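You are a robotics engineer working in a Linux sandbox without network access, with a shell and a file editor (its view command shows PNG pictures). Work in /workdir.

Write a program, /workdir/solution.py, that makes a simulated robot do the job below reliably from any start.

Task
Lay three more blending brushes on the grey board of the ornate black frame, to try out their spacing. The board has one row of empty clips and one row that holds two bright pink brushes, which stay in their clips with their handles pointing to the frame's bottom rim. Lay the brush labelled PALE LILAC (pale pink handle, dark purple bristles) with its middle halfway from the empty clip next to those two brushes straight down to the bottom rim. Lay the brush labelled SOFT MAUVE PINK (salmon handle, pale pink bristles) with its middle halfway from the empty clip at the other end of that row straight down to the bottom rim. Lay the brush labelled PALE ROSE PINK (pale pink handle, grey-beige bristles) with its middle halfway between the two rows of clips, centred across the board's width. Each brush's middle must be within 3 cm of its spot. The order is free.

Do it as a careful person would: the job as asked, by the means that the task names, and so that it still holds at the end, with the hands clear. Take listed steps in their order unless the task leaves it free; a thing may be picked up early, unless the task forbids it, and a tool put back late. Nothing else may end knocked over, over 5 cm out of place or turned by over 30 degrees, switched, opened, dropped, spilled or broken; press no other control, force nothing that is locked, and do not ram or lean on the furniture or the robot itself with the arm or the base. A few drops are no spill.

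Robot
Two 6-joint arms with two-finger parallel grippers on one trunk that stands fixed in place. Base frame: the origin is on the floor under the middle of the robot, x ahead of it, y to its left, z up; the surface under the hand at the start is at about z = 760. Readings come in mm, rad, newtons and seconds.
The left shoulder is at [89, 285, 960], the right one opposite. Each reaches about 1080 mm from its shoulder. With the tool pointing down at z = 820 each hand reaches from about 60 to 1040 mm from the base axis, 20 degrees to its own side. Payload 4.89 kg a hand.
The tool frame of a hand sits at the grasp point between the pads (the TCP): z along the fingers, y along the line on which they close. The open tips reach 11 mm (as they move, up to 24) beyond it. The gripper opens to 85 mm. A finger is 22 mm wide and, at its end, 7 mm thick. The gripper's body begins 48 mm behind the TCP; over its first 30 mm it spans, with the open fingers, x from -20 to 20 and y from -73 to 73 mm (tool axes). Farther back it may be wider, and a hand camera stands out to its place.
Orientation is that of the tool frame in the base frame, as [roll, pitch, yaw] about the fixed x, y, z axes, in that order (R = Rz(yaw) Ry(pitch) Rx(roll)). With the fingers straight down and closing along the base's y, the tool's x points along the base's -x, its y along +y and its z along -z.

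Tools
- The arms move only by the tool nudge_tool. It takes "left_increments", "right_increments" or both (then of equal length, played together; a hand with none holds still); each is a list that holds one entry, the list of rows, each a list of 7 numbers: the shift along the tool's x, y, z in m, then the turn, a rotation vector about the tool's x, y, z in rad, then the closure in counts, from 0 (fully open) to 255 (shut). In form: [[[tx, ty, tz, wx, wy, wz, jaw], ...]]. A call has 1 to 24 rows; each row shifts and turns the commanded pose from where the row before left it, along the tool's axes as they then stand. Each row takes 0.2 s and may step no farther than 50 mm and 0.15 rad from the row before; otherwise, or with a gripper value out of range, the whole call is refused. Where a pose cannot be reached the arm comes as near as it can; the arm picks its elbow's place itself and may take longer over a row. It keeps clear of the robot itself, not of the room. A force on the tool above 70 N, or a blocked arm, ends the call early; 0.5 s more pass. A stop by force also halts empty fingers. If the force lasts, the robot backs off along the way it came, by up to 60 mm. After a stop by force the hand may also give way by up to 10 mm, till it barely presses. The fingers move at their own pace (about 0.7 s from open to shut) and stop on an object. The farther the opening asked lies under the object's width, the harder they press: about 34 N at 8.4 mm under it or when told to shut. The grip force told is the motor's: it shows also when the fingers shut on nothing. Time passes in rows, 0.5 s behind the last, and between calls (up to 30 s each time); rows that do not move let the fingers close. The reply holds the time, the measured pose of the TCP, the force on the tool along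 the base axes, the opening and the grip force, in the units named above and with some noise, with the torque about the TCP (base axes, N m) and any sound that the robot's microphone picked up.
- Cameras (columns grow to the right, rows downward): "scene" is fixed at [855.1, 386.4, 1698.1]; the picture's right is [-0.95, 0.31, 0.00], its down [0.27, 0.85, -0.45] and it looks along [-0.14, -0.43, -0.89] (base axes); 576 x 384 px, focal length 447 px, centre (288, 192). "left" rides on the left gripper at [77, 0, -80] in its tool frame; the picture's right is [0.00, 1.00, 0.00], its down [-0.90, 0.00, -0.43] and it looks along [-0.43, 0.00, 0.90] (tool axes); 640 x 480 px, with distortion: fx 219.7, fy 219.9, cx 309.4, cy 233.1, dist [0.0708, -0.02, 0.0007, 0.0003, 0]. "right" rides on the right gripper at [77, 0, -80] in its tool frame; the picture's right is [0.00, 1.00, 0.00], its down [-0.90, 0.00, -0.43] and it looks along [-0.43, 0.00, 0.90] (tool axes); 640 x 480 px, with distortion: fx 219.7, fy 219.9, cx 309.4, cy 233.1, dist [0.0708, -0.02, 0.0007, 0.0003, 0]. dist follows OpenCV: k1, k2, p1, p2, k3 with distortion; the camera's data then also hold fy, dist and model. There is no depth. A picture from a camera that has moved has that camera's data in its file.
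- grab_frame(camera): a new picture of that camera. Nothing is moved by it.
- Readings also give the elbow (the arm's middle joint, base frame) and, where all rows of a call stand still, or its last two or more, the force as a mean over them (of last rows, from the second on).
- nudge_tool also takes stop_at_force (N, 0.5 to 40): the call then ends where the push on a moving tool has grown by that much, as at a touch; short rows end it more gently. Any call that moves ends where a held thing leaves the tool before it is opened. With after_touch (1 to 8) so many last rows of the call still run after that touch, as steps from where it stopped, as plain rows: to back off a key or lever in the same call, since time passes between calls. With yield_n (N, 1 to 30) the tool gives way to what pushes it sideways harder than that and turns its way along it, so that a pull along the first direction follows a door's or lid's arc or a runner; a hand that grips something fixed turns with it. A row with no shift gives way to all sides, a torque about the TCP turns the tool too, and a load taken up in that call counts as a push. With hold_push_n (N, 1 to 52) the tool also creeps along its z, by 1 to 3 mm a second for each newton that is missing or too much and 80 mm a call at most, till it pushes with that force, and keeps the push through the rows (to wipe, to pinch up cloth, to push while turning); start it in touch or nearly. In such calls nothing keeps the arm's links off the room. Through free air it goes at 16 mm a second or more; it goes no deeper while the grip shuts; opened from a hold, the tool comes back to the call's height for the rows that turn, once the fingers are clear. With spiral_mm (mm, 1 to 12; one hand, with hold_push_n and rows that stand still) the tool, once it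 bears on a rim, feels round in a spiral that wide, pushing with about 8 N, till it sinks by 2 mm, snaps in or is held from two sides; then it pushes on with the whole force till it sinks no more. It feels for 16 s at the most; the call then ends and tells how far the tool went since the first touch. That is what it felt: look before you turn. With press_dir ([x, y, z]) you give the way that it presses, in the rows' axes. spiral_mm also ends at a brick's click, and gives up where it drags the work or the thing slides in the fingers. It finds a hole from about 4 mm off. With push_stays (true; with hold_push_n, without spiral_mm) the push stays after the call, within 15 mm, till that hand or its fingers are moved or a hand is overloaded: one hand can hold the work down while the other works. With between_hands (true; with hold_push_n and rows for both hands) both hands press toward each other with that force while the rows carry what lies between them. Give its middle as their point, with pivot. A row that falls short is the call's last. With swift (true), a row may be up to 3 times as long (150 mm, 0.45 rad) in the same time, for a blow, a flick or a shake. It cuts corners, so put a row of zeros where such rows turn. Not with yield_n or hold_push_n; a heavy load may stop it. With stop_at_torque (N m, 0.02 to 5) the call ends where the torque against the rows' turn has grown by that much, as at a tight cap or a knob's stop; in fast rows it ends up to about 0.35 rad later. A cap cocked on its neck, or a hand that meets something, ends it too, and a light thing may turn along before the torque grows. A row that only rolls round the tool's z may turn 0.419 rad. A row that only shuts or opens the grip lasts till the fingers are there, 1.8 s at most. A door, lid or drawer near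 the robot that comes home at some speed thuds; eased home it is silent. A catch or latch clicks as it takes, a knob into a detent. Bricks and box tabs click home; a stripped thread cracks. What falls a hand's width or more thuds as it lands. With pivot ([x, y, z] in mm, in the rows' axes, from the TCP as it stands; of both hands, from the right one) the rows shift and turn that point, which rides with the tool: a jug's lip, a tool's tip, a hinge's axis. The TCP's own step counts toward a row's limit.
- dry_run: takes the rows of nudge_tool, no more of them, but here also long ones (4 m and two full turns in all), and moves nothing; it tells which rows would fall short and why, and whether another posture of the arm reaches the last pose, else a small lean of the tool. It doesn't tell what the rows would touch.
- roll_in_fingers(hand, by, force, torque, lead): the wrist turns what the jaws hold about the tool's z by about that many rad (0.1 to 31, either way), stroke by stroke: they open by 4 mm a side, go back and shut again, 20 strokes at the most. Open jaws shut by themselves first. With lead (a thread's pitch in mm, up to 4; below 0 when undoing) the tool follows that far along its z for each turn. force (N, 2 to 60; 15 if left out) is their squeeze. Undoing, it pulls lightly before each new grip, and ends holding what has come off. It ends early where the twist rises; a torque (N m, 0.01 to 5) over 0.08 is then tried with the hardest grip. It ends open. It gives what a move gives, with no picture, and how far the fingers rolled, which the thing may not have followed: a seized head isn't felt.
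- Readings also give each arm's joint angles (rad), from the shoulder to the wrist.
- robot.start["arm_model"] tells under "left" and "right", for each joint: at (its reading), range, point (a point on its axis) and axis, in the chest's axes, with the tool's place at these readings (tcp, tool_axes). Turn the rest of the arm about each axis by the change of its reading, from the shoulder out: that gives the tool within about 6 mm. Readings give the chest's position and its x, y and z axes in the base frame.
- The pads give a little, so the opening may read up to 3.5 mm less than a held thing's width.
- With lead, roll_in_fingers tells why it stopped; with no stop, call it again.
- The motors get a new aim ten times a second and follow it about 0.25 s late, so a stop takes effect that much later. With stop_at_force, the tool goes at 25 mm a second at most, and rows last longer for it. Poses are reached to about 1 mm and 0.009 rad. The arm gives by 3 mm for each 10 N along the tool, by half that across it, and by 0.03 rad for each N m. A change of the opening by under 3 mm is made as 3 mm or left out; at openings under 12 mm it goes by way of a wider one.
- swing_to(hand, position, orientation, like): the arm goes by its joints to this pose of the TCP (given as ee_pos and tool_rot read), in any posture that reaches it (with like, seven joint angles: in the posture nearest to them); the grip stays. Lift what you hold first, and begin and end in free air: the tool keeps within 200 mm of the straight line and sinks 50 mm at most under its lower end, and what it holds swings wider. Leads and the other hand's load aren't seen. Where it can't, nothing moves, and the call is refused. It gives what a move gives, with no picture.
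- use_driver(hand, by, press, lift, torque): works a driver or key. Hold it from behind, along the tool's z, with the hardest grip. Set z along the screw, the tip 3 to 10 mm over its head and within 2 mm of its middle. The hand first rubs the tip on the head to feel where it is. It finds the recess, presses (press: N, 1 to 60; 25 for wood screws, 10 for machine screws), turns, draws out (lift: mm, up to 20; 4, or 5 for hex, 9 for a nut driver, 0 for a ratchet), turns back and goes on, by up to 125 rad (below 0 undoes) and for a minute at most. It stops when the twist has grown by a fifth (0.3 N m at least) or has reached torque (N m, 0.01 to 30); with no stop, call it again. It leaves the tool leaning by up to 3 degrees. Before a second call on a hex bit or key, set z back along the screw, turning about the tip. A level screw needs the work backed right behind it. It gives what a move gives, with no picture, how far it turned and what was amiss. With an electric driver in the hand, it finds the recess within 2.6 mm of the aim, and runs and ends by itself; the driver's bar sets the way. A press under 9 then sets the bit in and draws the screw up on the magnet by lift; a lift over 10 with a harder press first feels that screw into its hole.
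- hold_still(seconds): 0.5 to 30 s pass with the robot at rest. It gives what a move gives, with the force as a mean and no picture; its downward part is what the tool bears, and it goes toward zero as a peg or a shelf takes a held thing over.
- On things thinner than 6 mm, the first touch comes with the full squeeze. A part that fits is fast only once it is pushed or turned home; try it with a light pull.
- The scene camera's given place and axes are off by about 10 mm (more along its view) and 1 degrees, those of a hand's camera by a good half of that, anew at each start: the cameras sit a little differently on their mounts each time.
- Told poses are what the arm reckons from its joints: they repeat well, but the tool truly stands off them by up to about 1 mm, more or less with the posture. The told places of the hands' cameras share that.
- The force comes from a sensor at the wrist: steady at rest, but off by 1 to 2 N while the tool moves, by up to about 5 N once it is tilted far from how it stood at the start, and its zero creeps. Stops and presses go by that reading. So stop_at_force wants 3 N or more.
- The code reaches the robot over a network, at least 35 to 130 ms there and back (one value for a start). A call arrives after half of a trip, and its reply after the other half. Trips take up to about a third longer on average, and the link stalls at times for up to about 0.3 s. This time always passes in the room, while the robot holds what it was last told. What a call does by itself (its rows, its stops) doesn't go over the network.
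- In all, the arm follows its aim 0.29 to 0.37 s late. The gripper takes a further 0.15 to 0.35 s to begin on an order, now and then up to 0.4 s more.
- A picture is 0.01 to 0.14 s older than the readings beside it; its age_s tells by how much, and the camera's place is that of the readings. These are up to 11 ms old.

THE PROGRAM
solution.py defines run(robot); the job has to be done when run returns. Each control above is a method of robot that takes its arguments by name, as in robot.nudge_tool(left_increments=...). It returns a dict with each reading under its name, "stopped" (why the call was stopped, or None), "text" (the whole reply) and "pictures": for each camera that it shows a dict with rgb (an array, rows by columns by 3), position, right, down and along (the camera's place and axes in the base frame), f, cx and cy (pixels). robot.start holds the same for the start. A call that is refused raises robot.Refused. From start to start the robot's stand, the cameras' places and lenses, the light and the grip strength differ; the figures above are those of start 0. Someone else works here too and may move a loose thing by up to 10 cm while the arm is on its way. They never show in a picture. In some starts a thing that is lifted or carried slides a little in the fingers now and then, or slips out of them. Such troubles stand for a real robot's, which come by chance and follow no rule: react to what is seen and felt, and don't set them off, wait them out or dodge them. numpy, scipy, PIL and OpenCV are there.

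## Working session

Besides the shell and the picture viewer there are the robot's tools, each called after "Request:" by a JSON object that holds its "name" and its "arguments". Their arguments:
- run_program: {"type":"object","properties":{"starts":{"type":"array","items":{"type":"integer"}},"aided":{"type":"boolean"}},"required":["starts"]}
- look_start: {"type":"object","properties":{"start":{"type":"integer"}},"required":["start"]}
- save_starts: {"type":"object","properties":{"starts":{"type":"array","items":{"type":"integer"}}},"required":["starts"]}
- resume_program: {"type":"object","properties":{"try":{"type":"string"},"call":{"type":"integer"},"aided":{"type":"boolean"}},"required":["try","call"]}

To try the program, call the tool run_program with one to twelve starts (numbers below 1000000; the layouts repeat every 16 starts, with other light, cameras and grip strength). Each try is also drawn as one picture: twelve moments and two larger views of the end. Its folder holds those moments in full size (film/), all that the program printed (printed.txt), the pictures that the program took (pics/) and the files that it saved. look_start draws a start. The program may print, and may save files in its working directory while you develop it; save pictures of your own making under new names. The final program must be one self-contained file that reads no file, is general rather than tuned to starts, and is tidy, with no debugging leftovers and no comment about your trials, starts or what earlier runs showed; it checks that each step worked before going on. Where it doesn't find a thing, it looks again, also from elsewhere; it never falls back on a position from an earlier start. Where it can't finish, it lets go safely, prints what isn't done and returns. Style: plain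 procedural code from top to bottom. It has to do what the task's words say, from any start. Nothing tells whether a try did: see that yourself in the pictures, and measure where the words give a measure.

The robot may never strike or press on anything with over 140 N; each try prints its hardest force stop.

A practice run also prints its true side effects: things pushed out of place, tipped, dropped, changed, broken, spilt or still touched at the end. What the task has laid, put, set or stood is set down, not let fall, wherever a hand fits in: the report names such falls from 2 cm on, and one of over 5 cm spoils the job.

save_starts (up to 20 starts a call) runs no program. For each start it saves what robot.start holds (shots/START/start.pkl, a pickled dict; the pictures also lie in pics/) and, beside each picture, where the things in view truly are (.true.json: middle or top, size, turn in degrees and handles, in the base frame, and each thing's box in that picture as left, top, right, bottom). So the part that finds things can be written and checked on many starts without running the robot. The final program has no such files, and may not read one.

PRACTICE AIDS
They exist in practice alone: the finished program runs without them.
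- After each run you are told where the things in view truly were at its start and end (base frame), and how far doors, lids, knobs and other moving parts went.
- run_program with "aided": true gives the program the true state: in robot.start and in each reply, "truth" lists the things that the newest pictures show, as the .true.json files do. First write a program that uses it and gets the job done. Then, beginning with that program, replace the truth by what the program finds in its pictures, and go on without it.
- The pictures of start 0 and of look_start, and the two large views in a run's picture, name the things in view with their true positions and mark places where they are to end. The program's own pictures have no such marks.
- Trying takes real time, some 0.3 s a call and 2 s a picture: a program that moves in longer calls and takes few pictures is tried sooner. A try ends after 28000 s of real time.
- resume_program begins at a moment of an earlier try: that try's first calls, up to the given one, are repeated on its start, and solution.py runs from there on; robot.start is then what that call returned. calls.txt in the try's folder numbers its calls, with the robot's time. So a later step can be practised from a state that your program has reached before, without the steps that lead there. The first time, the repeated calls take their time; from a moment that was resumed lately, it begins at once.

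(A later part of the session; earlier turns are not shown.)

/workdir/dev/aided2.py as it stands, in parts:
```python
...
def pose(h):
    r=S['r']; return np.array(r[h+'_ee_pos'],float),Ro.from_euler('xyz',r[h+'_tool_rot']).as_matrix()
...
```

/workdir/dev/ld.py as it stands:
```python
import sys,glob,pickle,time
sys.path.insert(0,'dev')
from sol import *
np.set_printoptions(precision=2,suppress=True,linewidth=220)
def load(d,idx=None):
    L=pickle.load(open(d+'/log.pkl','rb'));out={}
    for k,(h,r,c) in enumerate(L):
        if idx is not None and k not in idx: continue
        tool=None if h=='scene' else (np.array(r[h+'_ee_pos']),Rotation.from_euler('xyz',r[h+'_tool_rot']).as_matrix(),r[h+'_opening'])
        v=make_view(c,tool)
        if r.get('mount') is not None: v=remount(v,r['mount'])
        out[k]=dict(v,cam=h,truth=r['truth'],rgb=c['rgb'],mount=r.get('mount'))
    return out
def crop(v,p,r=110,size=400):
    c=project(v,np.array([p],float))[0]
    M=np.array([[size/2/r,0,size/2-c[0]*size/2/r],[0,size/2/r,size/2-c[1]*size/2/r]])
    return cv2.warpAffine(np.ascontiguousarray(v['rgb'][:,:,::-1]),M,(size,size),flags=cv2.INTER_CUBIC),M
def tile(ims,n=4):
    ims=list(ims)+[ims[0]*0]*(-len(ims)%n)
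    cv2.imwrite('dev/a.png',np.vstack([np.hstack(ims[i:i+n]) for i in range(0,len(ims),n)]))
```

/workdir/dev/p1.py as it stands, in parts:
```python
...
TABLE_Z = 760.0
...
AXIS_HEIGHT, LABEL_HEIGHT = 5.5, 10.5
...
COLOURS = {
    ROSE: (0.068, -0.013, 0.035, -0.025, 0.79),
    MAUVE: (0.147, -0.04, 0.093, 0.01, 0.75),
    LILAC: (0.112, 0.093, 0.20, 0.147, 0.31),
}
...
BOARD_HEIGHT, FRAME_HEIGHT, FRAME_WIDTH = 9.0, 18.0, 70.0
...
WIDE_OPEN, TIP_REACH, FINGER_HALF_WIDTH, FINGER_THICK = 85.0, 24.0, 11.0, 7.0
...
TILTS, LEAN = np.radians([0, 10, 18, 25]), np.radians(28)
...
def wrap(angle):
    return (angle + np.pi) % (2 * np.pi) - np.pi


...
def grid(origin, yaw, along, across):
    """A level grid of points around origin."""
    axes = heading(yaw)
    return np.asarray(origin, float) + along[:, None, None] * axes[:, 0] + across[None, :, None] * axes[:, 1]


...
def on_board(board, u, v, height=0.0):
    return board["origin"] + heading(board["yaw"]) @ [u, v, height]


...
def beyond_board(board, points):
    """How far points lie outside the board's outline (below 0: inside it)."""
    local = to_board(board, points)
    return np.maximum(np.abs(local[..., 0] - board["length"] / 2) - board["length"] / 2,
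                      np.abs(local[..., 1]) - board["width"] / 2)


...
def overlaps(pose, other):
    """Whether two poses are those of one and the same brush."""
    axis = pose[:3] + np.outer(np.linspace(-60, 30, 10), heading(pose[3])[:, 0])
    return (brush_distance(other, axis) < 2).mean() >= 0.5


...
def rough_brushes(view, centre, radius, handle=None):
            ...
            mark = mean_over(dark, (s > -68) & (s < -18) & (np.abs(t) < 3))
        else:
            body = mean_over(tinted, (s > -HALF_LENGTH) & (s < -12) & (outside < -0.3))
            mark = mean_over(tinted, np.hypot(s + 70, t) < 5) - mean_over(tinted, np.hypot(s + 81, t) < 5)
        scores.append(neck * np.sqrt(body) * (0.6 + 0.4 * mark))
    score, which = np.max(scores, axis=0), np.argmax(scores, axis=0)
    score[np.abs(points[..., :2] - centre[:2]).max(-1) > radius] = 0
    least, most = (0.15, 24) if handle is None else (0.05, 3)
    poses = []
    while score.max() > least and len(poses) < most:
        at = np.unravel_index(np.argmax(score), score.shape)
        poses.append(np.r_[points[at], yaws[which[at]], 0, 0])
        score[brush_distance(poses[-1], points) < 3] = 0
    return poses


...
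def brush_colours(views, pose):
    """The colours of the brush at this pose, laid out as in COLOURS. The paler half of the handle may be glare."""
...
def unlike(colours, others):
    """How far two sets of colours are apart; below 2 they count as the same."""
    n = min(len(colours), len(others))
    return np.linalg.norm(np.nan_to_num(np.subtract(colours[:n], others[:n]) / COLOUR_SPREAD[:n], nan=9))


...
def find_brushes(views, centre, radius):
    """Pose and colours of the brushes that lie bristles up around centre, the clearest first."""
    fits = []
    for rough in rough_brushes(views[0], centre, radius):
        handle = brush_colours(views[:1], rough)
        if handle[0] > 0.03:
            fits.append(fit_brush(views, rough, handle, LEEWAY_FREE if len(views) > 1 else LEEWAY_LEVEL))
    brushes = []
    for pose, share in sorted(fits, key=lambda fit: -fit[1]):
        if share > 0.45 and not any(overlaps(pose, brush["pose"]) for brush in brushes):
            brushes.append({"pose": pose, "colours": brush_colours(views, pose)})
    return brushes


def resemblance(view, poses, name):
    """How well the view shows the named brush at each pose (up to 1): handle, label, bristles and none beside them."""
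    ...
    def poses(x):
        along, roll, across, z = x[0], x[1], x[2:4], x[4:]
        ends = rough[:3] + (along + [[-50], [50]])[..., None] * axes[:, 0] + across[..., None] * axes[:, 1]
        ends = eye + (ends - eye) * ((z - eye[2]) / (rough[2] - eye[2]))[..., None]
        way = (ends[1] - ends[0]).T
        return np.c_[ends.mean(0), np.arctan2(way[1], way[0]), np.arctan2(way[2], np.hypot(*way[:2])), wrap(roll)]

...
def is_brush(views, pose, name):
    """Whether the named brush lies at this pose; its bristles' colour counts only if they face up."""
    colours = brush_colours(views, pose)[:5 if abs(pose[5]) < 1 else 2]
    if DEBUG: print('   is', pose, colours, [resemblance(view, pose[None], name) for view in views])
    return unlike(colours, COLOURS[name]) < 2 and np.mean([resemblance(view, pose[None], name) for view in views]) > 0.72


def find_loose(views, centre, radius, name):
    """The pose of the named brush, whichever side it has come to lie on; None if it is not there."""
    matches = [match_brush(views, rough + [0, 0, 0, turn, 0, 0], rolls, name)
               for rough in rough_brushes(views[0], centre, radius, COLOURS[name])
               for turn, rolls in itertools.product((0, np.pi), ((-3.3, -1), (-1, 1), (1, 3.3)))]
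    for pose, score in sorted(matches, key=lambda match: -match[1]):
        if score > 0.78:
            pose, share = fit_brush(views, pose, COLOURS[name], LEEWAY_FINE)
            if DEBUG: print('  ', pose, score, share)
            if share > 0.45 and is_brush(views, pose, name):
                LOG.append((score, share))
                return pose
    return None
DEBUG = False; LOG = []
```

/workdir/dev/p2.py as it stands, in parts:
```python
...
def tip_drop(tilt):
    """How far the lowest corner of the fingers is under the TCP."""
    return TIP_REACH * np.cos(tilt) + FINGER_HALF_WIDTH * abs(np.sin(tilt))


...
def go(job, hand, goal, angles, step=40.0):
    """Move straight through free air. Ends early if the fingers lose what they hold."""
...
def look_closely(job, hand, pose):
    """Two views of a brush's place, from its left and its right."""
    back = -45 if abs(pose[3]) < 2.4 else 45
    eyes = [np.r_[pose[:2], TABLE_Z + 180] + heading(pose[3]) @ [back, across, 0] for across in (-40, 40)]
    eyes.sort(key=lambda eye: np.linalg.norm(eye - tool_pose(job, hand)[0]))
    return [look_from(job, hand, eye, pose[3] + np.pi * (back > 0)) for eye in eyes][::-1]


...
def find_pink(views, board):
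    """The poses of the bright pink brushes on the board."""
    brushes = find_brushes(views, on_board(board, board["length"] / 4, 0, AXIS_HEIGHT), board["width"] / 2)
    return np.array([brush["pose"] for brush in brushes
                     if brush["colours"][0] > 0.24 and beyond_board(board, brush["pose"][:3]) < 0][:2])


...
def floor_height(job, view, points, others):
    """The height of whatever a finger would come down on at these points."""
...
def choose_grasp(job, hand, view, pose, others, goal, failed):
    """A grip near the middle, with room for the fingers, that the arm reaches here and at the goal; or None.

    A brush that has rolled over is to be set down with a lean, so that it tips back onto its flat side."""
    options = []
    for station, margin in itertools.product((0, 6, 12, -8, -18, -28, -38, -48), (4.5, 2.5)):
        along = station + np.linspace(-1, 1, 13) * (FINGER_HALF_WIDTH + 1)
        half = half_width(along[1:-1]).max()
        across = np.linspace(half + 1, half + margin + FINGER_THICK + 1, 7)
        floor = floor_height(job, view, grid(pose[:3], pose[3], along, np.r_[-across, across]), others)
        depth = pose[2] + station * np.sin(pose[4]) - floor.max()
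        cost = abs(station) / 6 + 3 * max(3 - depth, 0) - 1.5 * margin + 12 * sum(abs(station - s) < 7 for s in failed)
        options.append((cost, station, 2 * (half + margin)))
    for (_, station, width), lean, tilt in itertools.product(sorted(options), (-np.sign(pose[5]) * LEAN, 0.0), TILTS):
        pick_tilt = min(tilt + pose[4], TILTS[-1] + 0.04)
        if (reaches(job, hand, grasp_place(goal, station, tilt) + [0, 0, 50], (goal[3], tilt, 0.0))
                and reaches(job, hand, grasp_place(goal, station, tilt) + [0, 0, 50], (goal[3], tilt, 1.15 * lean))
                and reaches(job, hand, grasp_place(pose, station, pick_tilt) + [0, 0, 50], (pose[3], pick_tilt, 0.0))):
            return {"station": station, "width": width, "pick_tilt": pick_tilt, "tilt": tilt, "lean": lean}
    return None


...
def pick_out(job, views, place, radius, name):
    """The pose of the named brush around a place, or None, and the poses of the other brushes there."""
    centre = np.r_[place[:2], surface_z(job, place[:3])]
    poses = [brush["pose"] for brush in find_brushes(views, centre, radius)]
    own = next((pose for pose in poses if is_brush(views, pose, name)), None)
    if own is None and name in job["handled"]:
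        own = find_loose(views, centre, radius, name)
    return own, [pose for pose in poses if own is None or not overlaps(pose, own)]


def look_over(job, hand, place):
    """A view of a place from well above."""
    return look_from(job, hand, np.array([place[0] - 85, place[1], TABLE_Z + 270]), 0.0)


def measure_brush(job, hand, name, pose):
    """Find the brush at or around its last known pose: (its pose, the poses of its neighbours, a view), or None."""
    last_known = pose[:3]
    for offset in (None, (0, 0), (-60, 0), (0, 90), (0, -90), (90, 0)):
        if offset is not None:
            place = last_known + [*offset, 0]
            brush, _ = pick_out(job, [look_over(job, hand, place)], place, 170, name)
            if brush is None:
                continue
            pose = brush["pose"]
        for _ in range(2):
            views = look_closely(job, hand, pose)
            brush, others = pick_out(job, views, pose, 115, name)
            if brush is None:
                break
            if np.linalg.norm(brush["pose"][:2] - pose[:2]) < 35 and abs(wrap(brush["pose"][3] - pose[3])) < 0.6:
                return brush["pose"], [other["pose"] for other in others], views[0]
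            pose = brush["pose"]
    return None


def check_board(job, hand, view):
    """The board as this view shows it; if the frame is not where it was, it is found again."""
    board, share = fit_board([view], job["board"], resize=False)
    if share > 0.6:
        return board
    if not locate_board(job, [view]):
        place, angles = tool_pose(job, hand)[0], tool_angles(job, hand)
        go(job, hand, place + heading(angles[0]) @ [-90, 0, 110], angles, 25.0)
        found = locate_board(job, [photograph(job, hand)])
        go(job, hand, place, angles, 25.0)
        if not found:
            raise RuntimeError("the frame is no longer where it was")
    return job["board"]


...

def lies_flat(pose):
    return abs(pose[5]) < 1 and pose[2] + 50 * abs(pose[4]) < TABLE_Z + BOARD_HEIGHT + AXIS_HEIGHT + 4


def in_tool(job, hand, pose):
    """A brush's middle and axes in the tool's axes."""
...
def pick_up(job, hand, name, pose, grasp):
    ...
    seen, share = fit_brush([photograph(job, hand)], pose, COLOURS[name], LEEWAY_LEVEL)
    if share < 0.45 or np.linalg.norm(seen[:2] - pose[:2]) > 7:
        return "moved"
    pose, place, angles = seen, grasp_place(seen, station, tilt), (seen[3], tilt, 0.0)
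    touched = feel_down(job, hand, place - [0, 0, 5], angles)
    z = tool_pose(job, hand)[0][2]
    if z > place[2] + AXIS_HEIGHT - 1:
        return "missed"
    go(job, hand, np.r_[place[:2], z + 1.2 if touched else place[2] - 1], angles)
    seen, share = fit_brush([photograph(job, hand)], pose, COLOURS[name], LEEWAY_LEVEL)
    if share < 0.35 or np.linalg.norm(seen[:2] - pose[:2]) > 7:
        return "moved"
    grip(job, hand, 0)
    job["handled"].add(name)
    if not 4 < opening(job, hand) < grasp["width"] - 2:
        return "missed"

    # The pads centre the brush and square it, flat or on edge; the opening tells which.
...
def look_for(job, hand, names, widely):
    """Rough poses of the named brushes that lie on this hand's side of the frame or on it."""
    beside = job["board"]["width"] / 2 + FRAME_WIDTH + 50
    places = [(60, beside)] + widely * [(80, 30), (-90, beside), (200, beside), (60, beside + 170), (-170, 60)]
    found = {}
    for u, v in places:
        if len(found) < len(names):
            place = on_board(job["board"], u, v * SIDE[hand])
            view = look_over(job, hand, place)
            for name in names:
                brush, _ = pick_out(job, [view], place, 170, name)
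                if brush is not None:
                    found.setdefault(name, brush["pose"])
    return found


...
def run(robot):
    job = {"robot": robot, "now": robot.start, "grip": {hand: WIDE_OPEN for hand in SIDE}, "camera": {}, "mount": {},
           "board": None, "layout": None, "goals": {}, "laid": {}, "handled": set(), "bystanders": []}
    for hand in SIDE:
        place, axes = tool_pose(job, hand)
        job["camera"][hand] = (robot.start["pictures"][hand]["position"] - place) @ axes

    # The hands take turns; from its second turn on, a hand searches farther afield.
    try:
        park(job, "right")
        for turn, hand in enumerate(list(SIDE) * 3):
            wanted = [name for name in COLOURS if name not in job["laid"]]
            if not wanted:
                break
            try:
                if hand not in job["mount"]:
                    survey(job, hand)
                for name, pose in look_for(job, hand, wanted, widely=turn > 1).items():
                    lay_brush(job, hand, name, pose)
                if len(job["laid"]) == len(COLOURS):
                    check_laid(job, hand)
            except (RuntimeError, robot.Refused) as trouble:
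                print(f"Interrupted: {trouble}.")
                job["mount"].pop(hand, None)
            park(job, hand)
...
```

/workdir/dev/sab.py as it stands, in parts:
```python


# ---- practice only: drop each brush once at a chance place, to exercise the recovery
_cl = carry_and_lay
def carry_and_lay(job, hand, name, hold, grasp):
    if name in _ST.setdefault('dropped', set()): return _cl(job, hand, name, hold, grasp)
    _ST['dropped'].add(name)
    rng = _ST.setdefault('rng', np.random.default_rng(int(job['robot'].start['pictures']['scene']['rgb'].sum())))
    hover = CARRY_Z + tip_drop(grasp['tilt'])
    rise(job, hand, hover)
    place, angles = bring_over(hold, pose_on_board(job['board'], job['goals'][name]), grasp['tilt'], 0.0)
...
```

```bash
cd /workdir && python3 - <<'E'
s=open('dev/p1.py').read()
s=s.replace('''    if DEBUG: print('   is', pose, colours, [resemblance(view, pose[None], name) for view in views])
    return unlike(colours, COLOURS[name]) < 2 and np.mean([resemblance(view, pose[None], name) for view in views]) > 0.72
''','''    faces = np.array([pose, pose + [0, 0, 0, 0, 0, np.pi]])
    this_face, other_face = np.mean([resemblance(view, faces, name) for view in views], axis=0)
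    if DEBUG: print('   is', pose, colours, this_face, other_face)
    return unlike(colours, COLOURS[name]) < 2 and this_face > max(0.68, other_face - 0.02)
''').replace("score > 0.78","score > 0.8")
open('dev/p1.py','w').write(s)
E
cat dev/p1.py dev/p2.py > dev/sol.py; export OMP_NUM_THREADS=1 OPENBLAS_NUM_THREADS=1; time python3 dev/bench.py; grep -c '\[0\.[0-9]* *[01]\.[0-9 ]*\]' dev/bench.txt; grep '\[0\.[0-9]* *[01]\.[0-9 ]*\]' dev/bench.txt | awk '{print $2,$3,$(NF)}' | head -0;  grep '\[0\.[0-9]* *[01]\.[0-9 ]*\]' dev/bench.txt | sed -E 's/.* (-?[0-9.]+)\/([0-9]+) far.*roll(.*)/\2>\3/' | tr '\n' ' '
```

```text
none 14 008/13 [13, 12] ROSE T[781.0, 220.0, 772.0] -11.0/0 far80
none 49 008/16 [17, 16] ROSE T[843.0, 220.0, 770.0] 19.0/90 far9
{'none': 2, 'out': 2, 'ok': 108} cpu 5.2
61
84>97 84>92 83>-83 83>-122 83>-90 83>-84 83>-86 83>-148 83>-135 83>-135 133>-140 133>-143 174>174 174>161 173>-179 173>-179 173>177 90>-84 90>-90 94>-94 94>-101 94>-101 94>-88 94>-88 56>58 94>99 94>102 94>106 94>111 94>108 94>110 94>-99 94>-99 94>-94 94>-108 94>-95 94>108 94>119 94>-86 37>-32 37>-43 37>-33 37>-33 37>-41 37>-34 37>-45 36>-37 36>-35 36>-38 36>-44 36>-35 173>179 173>-176 173>176 173>-178 173>-179 173>175 173>168 173>-174 173>170 173>179 
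real	4m55.059s
user	9m39.911s
sys	0m3.688s
```

```bash
cd /workdir && python3 - <<'E'
import re
s=open('dev/p1.py').read()
s=re.sub(r'\n *if DEBUG:.*','',s); s=re.sub(r'\n *LOG.append.*','',s); s=s.replace("DEBUG = False; LOG = []\n","")
s=s.replace('''    """Pose and colours of the brushes that lie bristles up around centre, the clearest first."""''','''    """The poses of the brushes that lie flat around centre, as all the views agree; the clearest first."""''')
s=s.replace('''    brushes = []
    for pose, share in sorted(fits, key=lambda fit: -fit[1]):
        if share > 0.45 and not any(overlaps(pose, brush["pose"]) for brush in brushes):
            brushes.append({"pose": pose, "colours": brush_colours(views, pose)})
    return brushes
''','''    poses = []
    for pose, share in sorted(fits, key=lambda fit: -fit[1]):
        if share > 0.45 and not any(overlaps(pose, other) for other in poses):
            poses.append(pose)
    return poses
''')
open('dev/p1.py','w').write(s)

s=open('dev/p2.py').read()
def rep(a,b):
    global s
    assert s.count(a)==1,(a,s.count(a)); s=s.replace(a,b)
rep('''    brushes = find_brushes(views, on_board(board, board["length"] / 4, 0, AXIS_HEIGHT), board["width"] / 2)
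    return np.array([brush["pose"] for brush in brushes
                     if brush["colours"][0] > 0.24 and beyond_board(board, brush["pose"][:3]) < 0][:2])''',
'''    poses = find_brushes(views, on_board(board, board["length"] / 4, 0, AXIS_HEIGHT), board["width"] / 2)
    return np.array([pose for pose in poses
                     if brush_colours(views, pose)[0] > 0.25 and beyond_board(board, pose[:3]) < 0][:2])''')
rep("back = -45 if abs(pose[3]) < 2.4 else 45","back = -50 if abs(pose[3]) < 2.4 else 50")
a=s.index('    last_known = pose[:3]'); b=s.index('def check_board')
s=s[:a]+'''    last_known = pose[:3]
    for offset in (None, (0, 0), (-60, 0), (0, 90), (0, -90), (90, 0)):
        if offset is not None:
            place = last_known + [*offset, 0]
            pose, _ = pick_out(job, [look_over(job, hand, place)], place, 170, name)
        for _ in range(2):
            if pose is None:
                break
            aim, views = pose, look_closely(job, hand, pose)
            pose, others = pick_out(job, views, aim, 115, name)
            if pose is not None and np.linalg.norm(pose[:2] - aim[:2]) < 30 and abs(wrap(pose[3] - aim[3])) < 0.6:
                return pose, others, views[0]
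    return None


'''+s[b:]
rep('''                brush, _ = pick_out(job, [view], place, 170, name)
                if brush is not None:
                    found.setdefault(name, brush["pose"])''','''                pose = None if name in found else pick_out(job, [view], place, 170, name)[0]
                if pose is not None:
                    found[name] = pose''')
rep(''', "handled": set(), "bystanders": []}''',''', "loose": set()}''')
s=s.replace('job["handled"]','job["loose"]')
rep('''            try:
                if hand not in job["mount"]:''','''            if turn > 1:
                job["loose"].update(wanted)
            try:
                if hand not in job["mount"]:''')
rep("a hand searches farther afield.","a hand searches farther afield and for fallen brushes.")
rep('''def lies_flat(pose):
    return abs(pose[5]) < 1 and pose[2] + 50 * abs(pose[4]) < TABLE_Z + BOARD_HEIGHT + AXIS_HEIGHT + 4
''','''def lies_flat(pose):
    """Whether a brush rests on the board with one of its broad faces, not on edge or propped up."""
    low = pose[2] + 50 * abs(pose[4]) < TABLE_Z + BOARD_HEIGHT + AXIS_HEIGHT + 4
    return abs(pose[5]) > 2.7 or (abs(pose[5]) < 0.5 and low)
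''')
# depth cap
rep('''        across = np.linspace(half + 1, half + margin + FINGER_THICK + 1, 7)
''','''        across = np.linspace(0, half + margin + FINGER_THICK + 1, 14)
''')
rep('''        options.append((cost, station, 2 * (half + margin)))
    for (_, station, width), lean, tilt in itertools.product(sorted(options), (-np.sign(pose[5]) * LEAN, 0.0), TILTS):
''','''        options.append((cost, station, 2 * (half + margin), depth))
    leans = (-np.sign(pose[5]) * LEAN, 0.0) if abs(pose[5]) > 0.5 else (0.0,)
    for (_, station, width, depth), lean, tilt in itertools.product(sorted(options), leans, TILTS):
''')
rep('''            return {"station": station, "width": width, "pick_tilt": pick_tilt, "tilt": tilt, "lean": lean}''',
'''            return {"station": station, "width": width, "depth": np.clip(depth + 0.5, 3, AXIS_HEIGHT + 1.5),
                    "pick_tilt": pick_tilt, "tilt": tilt, "lean": lean}''')
open('dev/p2.py','w').write(s)
E
grep -n "touch" runs/007_start14/txt.txt | head; grep -n -B3 -A12 "choose_grasp" runs/007_start20/txt.txt | head -60 | cut -c1-200
```

```text
25:   touch [806.2 177.7 786.4] o=23.1 F=[0.90 -0.50 1.50]
39:   touch [853.5 79.6 803.9] o=25.5 F=[-0.20 0.60 1.20]
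45:   touch [917.3 -51.1 796.5] o=15.3 F=[0.20 0.10 1.90]
59:   touch [828.3 219.4 784.3] o=23.1 F=[-0.50 0.00 0.80]
65:   touch [820.3 30.4 797.3] o=12.2 F=[-0.50 0.20 1.40]
96:   touch [781.9 -277.3 785.1] o=20.4 F=[-0.10 0.80 0.80]
102:   touch [827.5 -78.4 796.0] o=10.5 F=[0.10 0.40 1.30]
19-   PIC 9 left [905.3 258.7 860.3] o=85.1 866,226,772/-11/0 878,269,772/8/0 825,-229,772/9/0
20-   PIC 10 left [889.9 179.0 860.1] o=85.1 866,226,772/-11/0 878,269,772/8/0 825,-229,772/9/0
21-36.4 measure_brush(left ROSE PINK) -> [866.4 224.3 767.0 -0.20 -0.01 0.00]
22:36.4 choose_grasp(left) -> {station:0 width:22.6 pick_tilt:0.43 tilt:0.44 lean:-0.00}
23-   PIC 11 left [856.6 226.2 828.3] o=22.8 866,226,772/-11/0 878,269,772/8/0 825,-229,772/9/0
24-   fit [866.4 224.3 767.0 -0.20 -0.01 0.00] -> [[866.0 224.5 767.0 -0.20 -0.01 0.00] 0.99]
25-   touch [856.7 226.2 786.2] o=22.8 F=[1.00 0.40 0.80]
26-   PIC 12 left [856.4 226.2 787.2] o=22.8 866,226,772/-11/0 878,269,772/8/0 825,-229,772/9/0
27-   fit [866.0 224.5 767.0 -0.20 -0.01 0.00] -> [[866.4 224.5 767.0 -0.20 -0.01 0.00] 1.00]
28-46.3 pick_up(left ROSE PINK) -> [-0.73 0.00 22.6]
29-   PIC 13 left [972.5 -5.6 827.7] o=12.9 981,-10,812/-32/0 878,269,772/8/0 825,-229,772/9/0
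30-   fit [981.1 -11.1 807.6 -0.58 -0.00 0.01] -> [[980.8 -11.4 807.6 -0.57 -0.01 0.01] 0.87]
31-   touch [974.1 -5.0 796.5] o=12.9 F=[-0.50 -0.30 0.80]
32-54.5 carry_and_lay(left ROSE PINK) -> [982.4 -11.0 776.4 -0.57 0.00 0.00]
33-   PIC 14 left [934.3 42.1 880.8] o=85.1 982,-10,781/-33/0 878,269,772/8/0 825,-229,772/9/0
34-   PIC 15 left [894.5 -15.8 880.6] o=85.1 982,-10,781/-33/0 878,269,772/8/0 825,-229,772/9/0
35-60.4 measure_brush(left ROSE PINK) -> [983.2 -12.3 774.8 -0.57 -0.00 0.00]
36-60.4 off_spot(ROSE PINK) -> 1.95
37:60.4 choose_grasp(left) -> {station:-8 width:25.7 pick_tilt:0.43 tilt:0.44 lean:-0.00}
38-60.4 lies_flat() -> True
39-   PIC 16 left [915.8 233.0 860.3] o=85.1 982,-10,781/-33/0 878,269,772/8/0 825,-229,772/9/0
40-   PIC 17 left [904.5 312.4 859.3] o=85.1 982,-10,781/-33/0 878,269,772/8/0 825,-229,772/9/0
41-66.9 measure_brush(left AUVE PINK) -> [878.5 267.7 767.8 0.13 -0.02 0.00]
42:66.9 choose_grasp(left) -> {station:0 width:22.6 pick_tilt:-0.02 tilt:0.00 lean:-0.00}
43-   PIC 18 left [879.5 267.0 826.5] o=22.4 982,-10,781/-33/0 878,269,772/8/0 825,-229,772/9/0
44-   fit [878.5 267.7 767.8 0.13 -0.02 0.00] -> [[878.8 267.7 767.8 0.13 -0.02 0.00] 0.99]
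45-   touch [879.0 267.6 783.9] o=22.4 F=[0.10 -0.20 1.00]
46-   PIC 19 left [878.8 267.4 785.0] o=22.4 982,-10,781/-33/0 878,269,772/8/0 825,-229,772/9/0
47-   fit [878.8 267.7 767.8 0.13 -0.02 0.00] -> [[878.9 267.7 767.8 0.13 -0.02 0.00] 1.00]
48-77.2 pick_up(left AUVE PINK) -> [-0.37 0.00 17.3]
49-   PIC 20 left [866.9 91.5 825.4] o=12.5 982,-10,781/-33/0 866,91,812/14/1 825,-229,772/9/0
50-   fit [867.2 91.7 808.1 0.24 -0.00 0.01] -> [[866.8 90.8 808.1 0.25 -0.01 0.01] 1.00]
51-   touch [868.1 91.9 794.8] o=12.5 F=[0.00 -0.30 1.50]
52-84.5 carry_and_lay(left AUVE PINK) -> [868.0 91.2 777.5 0.24 -0.01 0.01]
53-   PIC 21 left [889.1 138.1 860.6] o=85.1 982,-10,781/-33/0 867,91,781/13/7 825,-229,772/9/0
54-   PIC 22 left [893.2 69.9 862.3] o=85.1 982,-10,781/-33/0 867,91,781/13/7 825,-229,772/9/0
55-90.3 measure_brush(left AUVE PINK) -> [867.4 91.0 774.9 0.23 -0.03 0.00]
56-90.3 off_spot(AUVE PINK) -> 19.4
57:90.3 choose_grasp(left) -> {station:-48 width:25.8 pick_tilt:-0.03 tilt:0.00 lean:-0.00}
58-90.3 lies_flat() -> True
59-95.3 park(left) -> None
60-   PIC 23 scene [540.5 401.7 979.5] o=85.1 982,-10,781/-33/0 867,91,781/13/7 825,-229,772/9/0
61-   PIC 24 right [876.9 -221.0 888.9] o=85.1 982,-10,781/-33/0 867,91,781/13/7 825,-229,772/9/0
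62-   PIC 25 right [920.4 -167.2 854.3] o=85.1 982,-10,781/-33/0 867,91,781/13/7 825,-229,772/9/0
63-   PIC 26 right [895.1 -153.0 853.8] o=85.1 982,-10,781/-33/0 867,91,781/13/7 825,-229,772/9/0
64-   PIC 27 right [868.5 -30.1 925.1] o=85.1 982,-10,781/-33/0 867,91,781/13/7 825,-229,772/9/0
65-   PIC 28 right [890.8 -41.7 847.6] o=85.1 982,-10,781/-33/0 867,91,781/13/7 825,-229,772/9/0
66-110.4 mount_error() -> [4.1 -3.5 2.72 0.01 -0.00 0.00]
67-110.4 locate_board() -> True
68-110.4 find_pink() -> [[871.4 -105.0 774.5 -0.03 0.00 0.00] [880.3 -70.3 774.5 0.03 -0.00 0.00]]
69-110.4 find_pink() -> [[871.8 -104.9 774.5 -0.02 0.00 0.00] [879.8 -70.0 774.5 0.03 -0.00 0.00]]
--
76-   PIC 32 right [862.6 -264.9 859.7] o=85.1 982,-10,781/-33/0 867,91,781/13/7 825,-229,772/9/0
77-   PIC 33 right [850.7 -184.5 860.0] o=85.1 982,-10,781/-33/0 867,91,781/13/7 825,-229,772/9/0
78-125.6 measure_brush(right ALE LILAC) -> [825.6 -229.1 764.9 0.15 -0.02 0.00]
79:125.6 choose_grasp(right) -> {station:6 width:20.2 pick_tilt:-0.02 tilt:0.00 lean:-0.00}
80-   PIC 34 right [831.7 -228.8 826.2] o=20.1 982,-10,781/-33/0 867,91,781/13/7 825,-229,772/9/0
81-   fit [825.6 -229.1 764.9 0.15 -0.02 0.00] -> [[825.5 -229.3 764.9 0.15 -0.02 0.00] 0.99]
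82-   touch [832.1 -228.2 784.6] o=20.1 F=[0.30 -0.20 1.20]
83-   PIC 35 right [832.1 -228.3 785.5] o=20.1 982,-10,781/-33/0 867,91,781/13/7 825,-229,772/9/0
```

```bash
cd /workdir && python3 - <<'E'
s=open('dev/p2.py').read()
def rep(a,b):
    global s
    assert s.count(a)==1,(a,s.count(a)); s=s.replace(a,b)
rep('''        floor = floor_height(job, view, grid(pose[:3], pose[3], along, np.r_[-across, across]), others)
        depth = pose[2] + station * np.sin(pose[4]) - floor.max()
        cost = abs(station) / 6 + 3 * max(3 - depth, 0) - 1.5 * margin + 12 * sum(abs(station - s) < 7 for s in failed)
        options.append((cost, station, 2 * (half + margin), depth))
''','''        floor = floor_height(job, view, grid(pose[:3], pose[3], along, np.r_[-across, across]), others).max()
        in_the_way = max(floor + 3 - pose[2] - station * np.sin(pose[4]), 0)
        cost = abs(station) / 6 + 3 * in_the_way - 1.5 * margin + 12 * sum(abs(station - s) < 7 for s in failed)
        options.append((cost, station, 2 * (half + margin), floor - in_the_way))
''')
rep("(_, station, width, depth), lean","(_, station, width, floor), lean")
rep('''"depth": np.clip(depth + 0.5, 3, AXIS_HEIGHT + 1.5),
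                    "pick_tilt"''','''"floor": floor,
                    "pick_tilt"''')
rep('''    go(job, hand, np.r_[place[:2], z + 1.2 if touched else place[2] - 1], angles)
''','''    z = max(z + 1.2 if touched else place[2] - 1, grasp["floor"] + tip_drop(tilt) - 0.5)
    go(job, hand, np.r_[place[:2], z], angles)
''')
open('dev/p2.py','w').write(s)
E
cat dev/p1.py dev/p2.py > dev/sol.py; cat dev/p1.py dev/p2.py dev/dbg.py dev/sab.py > solution.py; python3 -c "import solution"; python3 -m pyflakes dev/sol.py 2>&1 | head; grep -n "named(\|bystanders\|ROLLS\|has_colours" dev/sol.py; awk 'length>120{print FILENAME": "FNR}' dev/sol.py
```

```text
python3.13: No module named pyflakes
dev/sol.py: 1175
```

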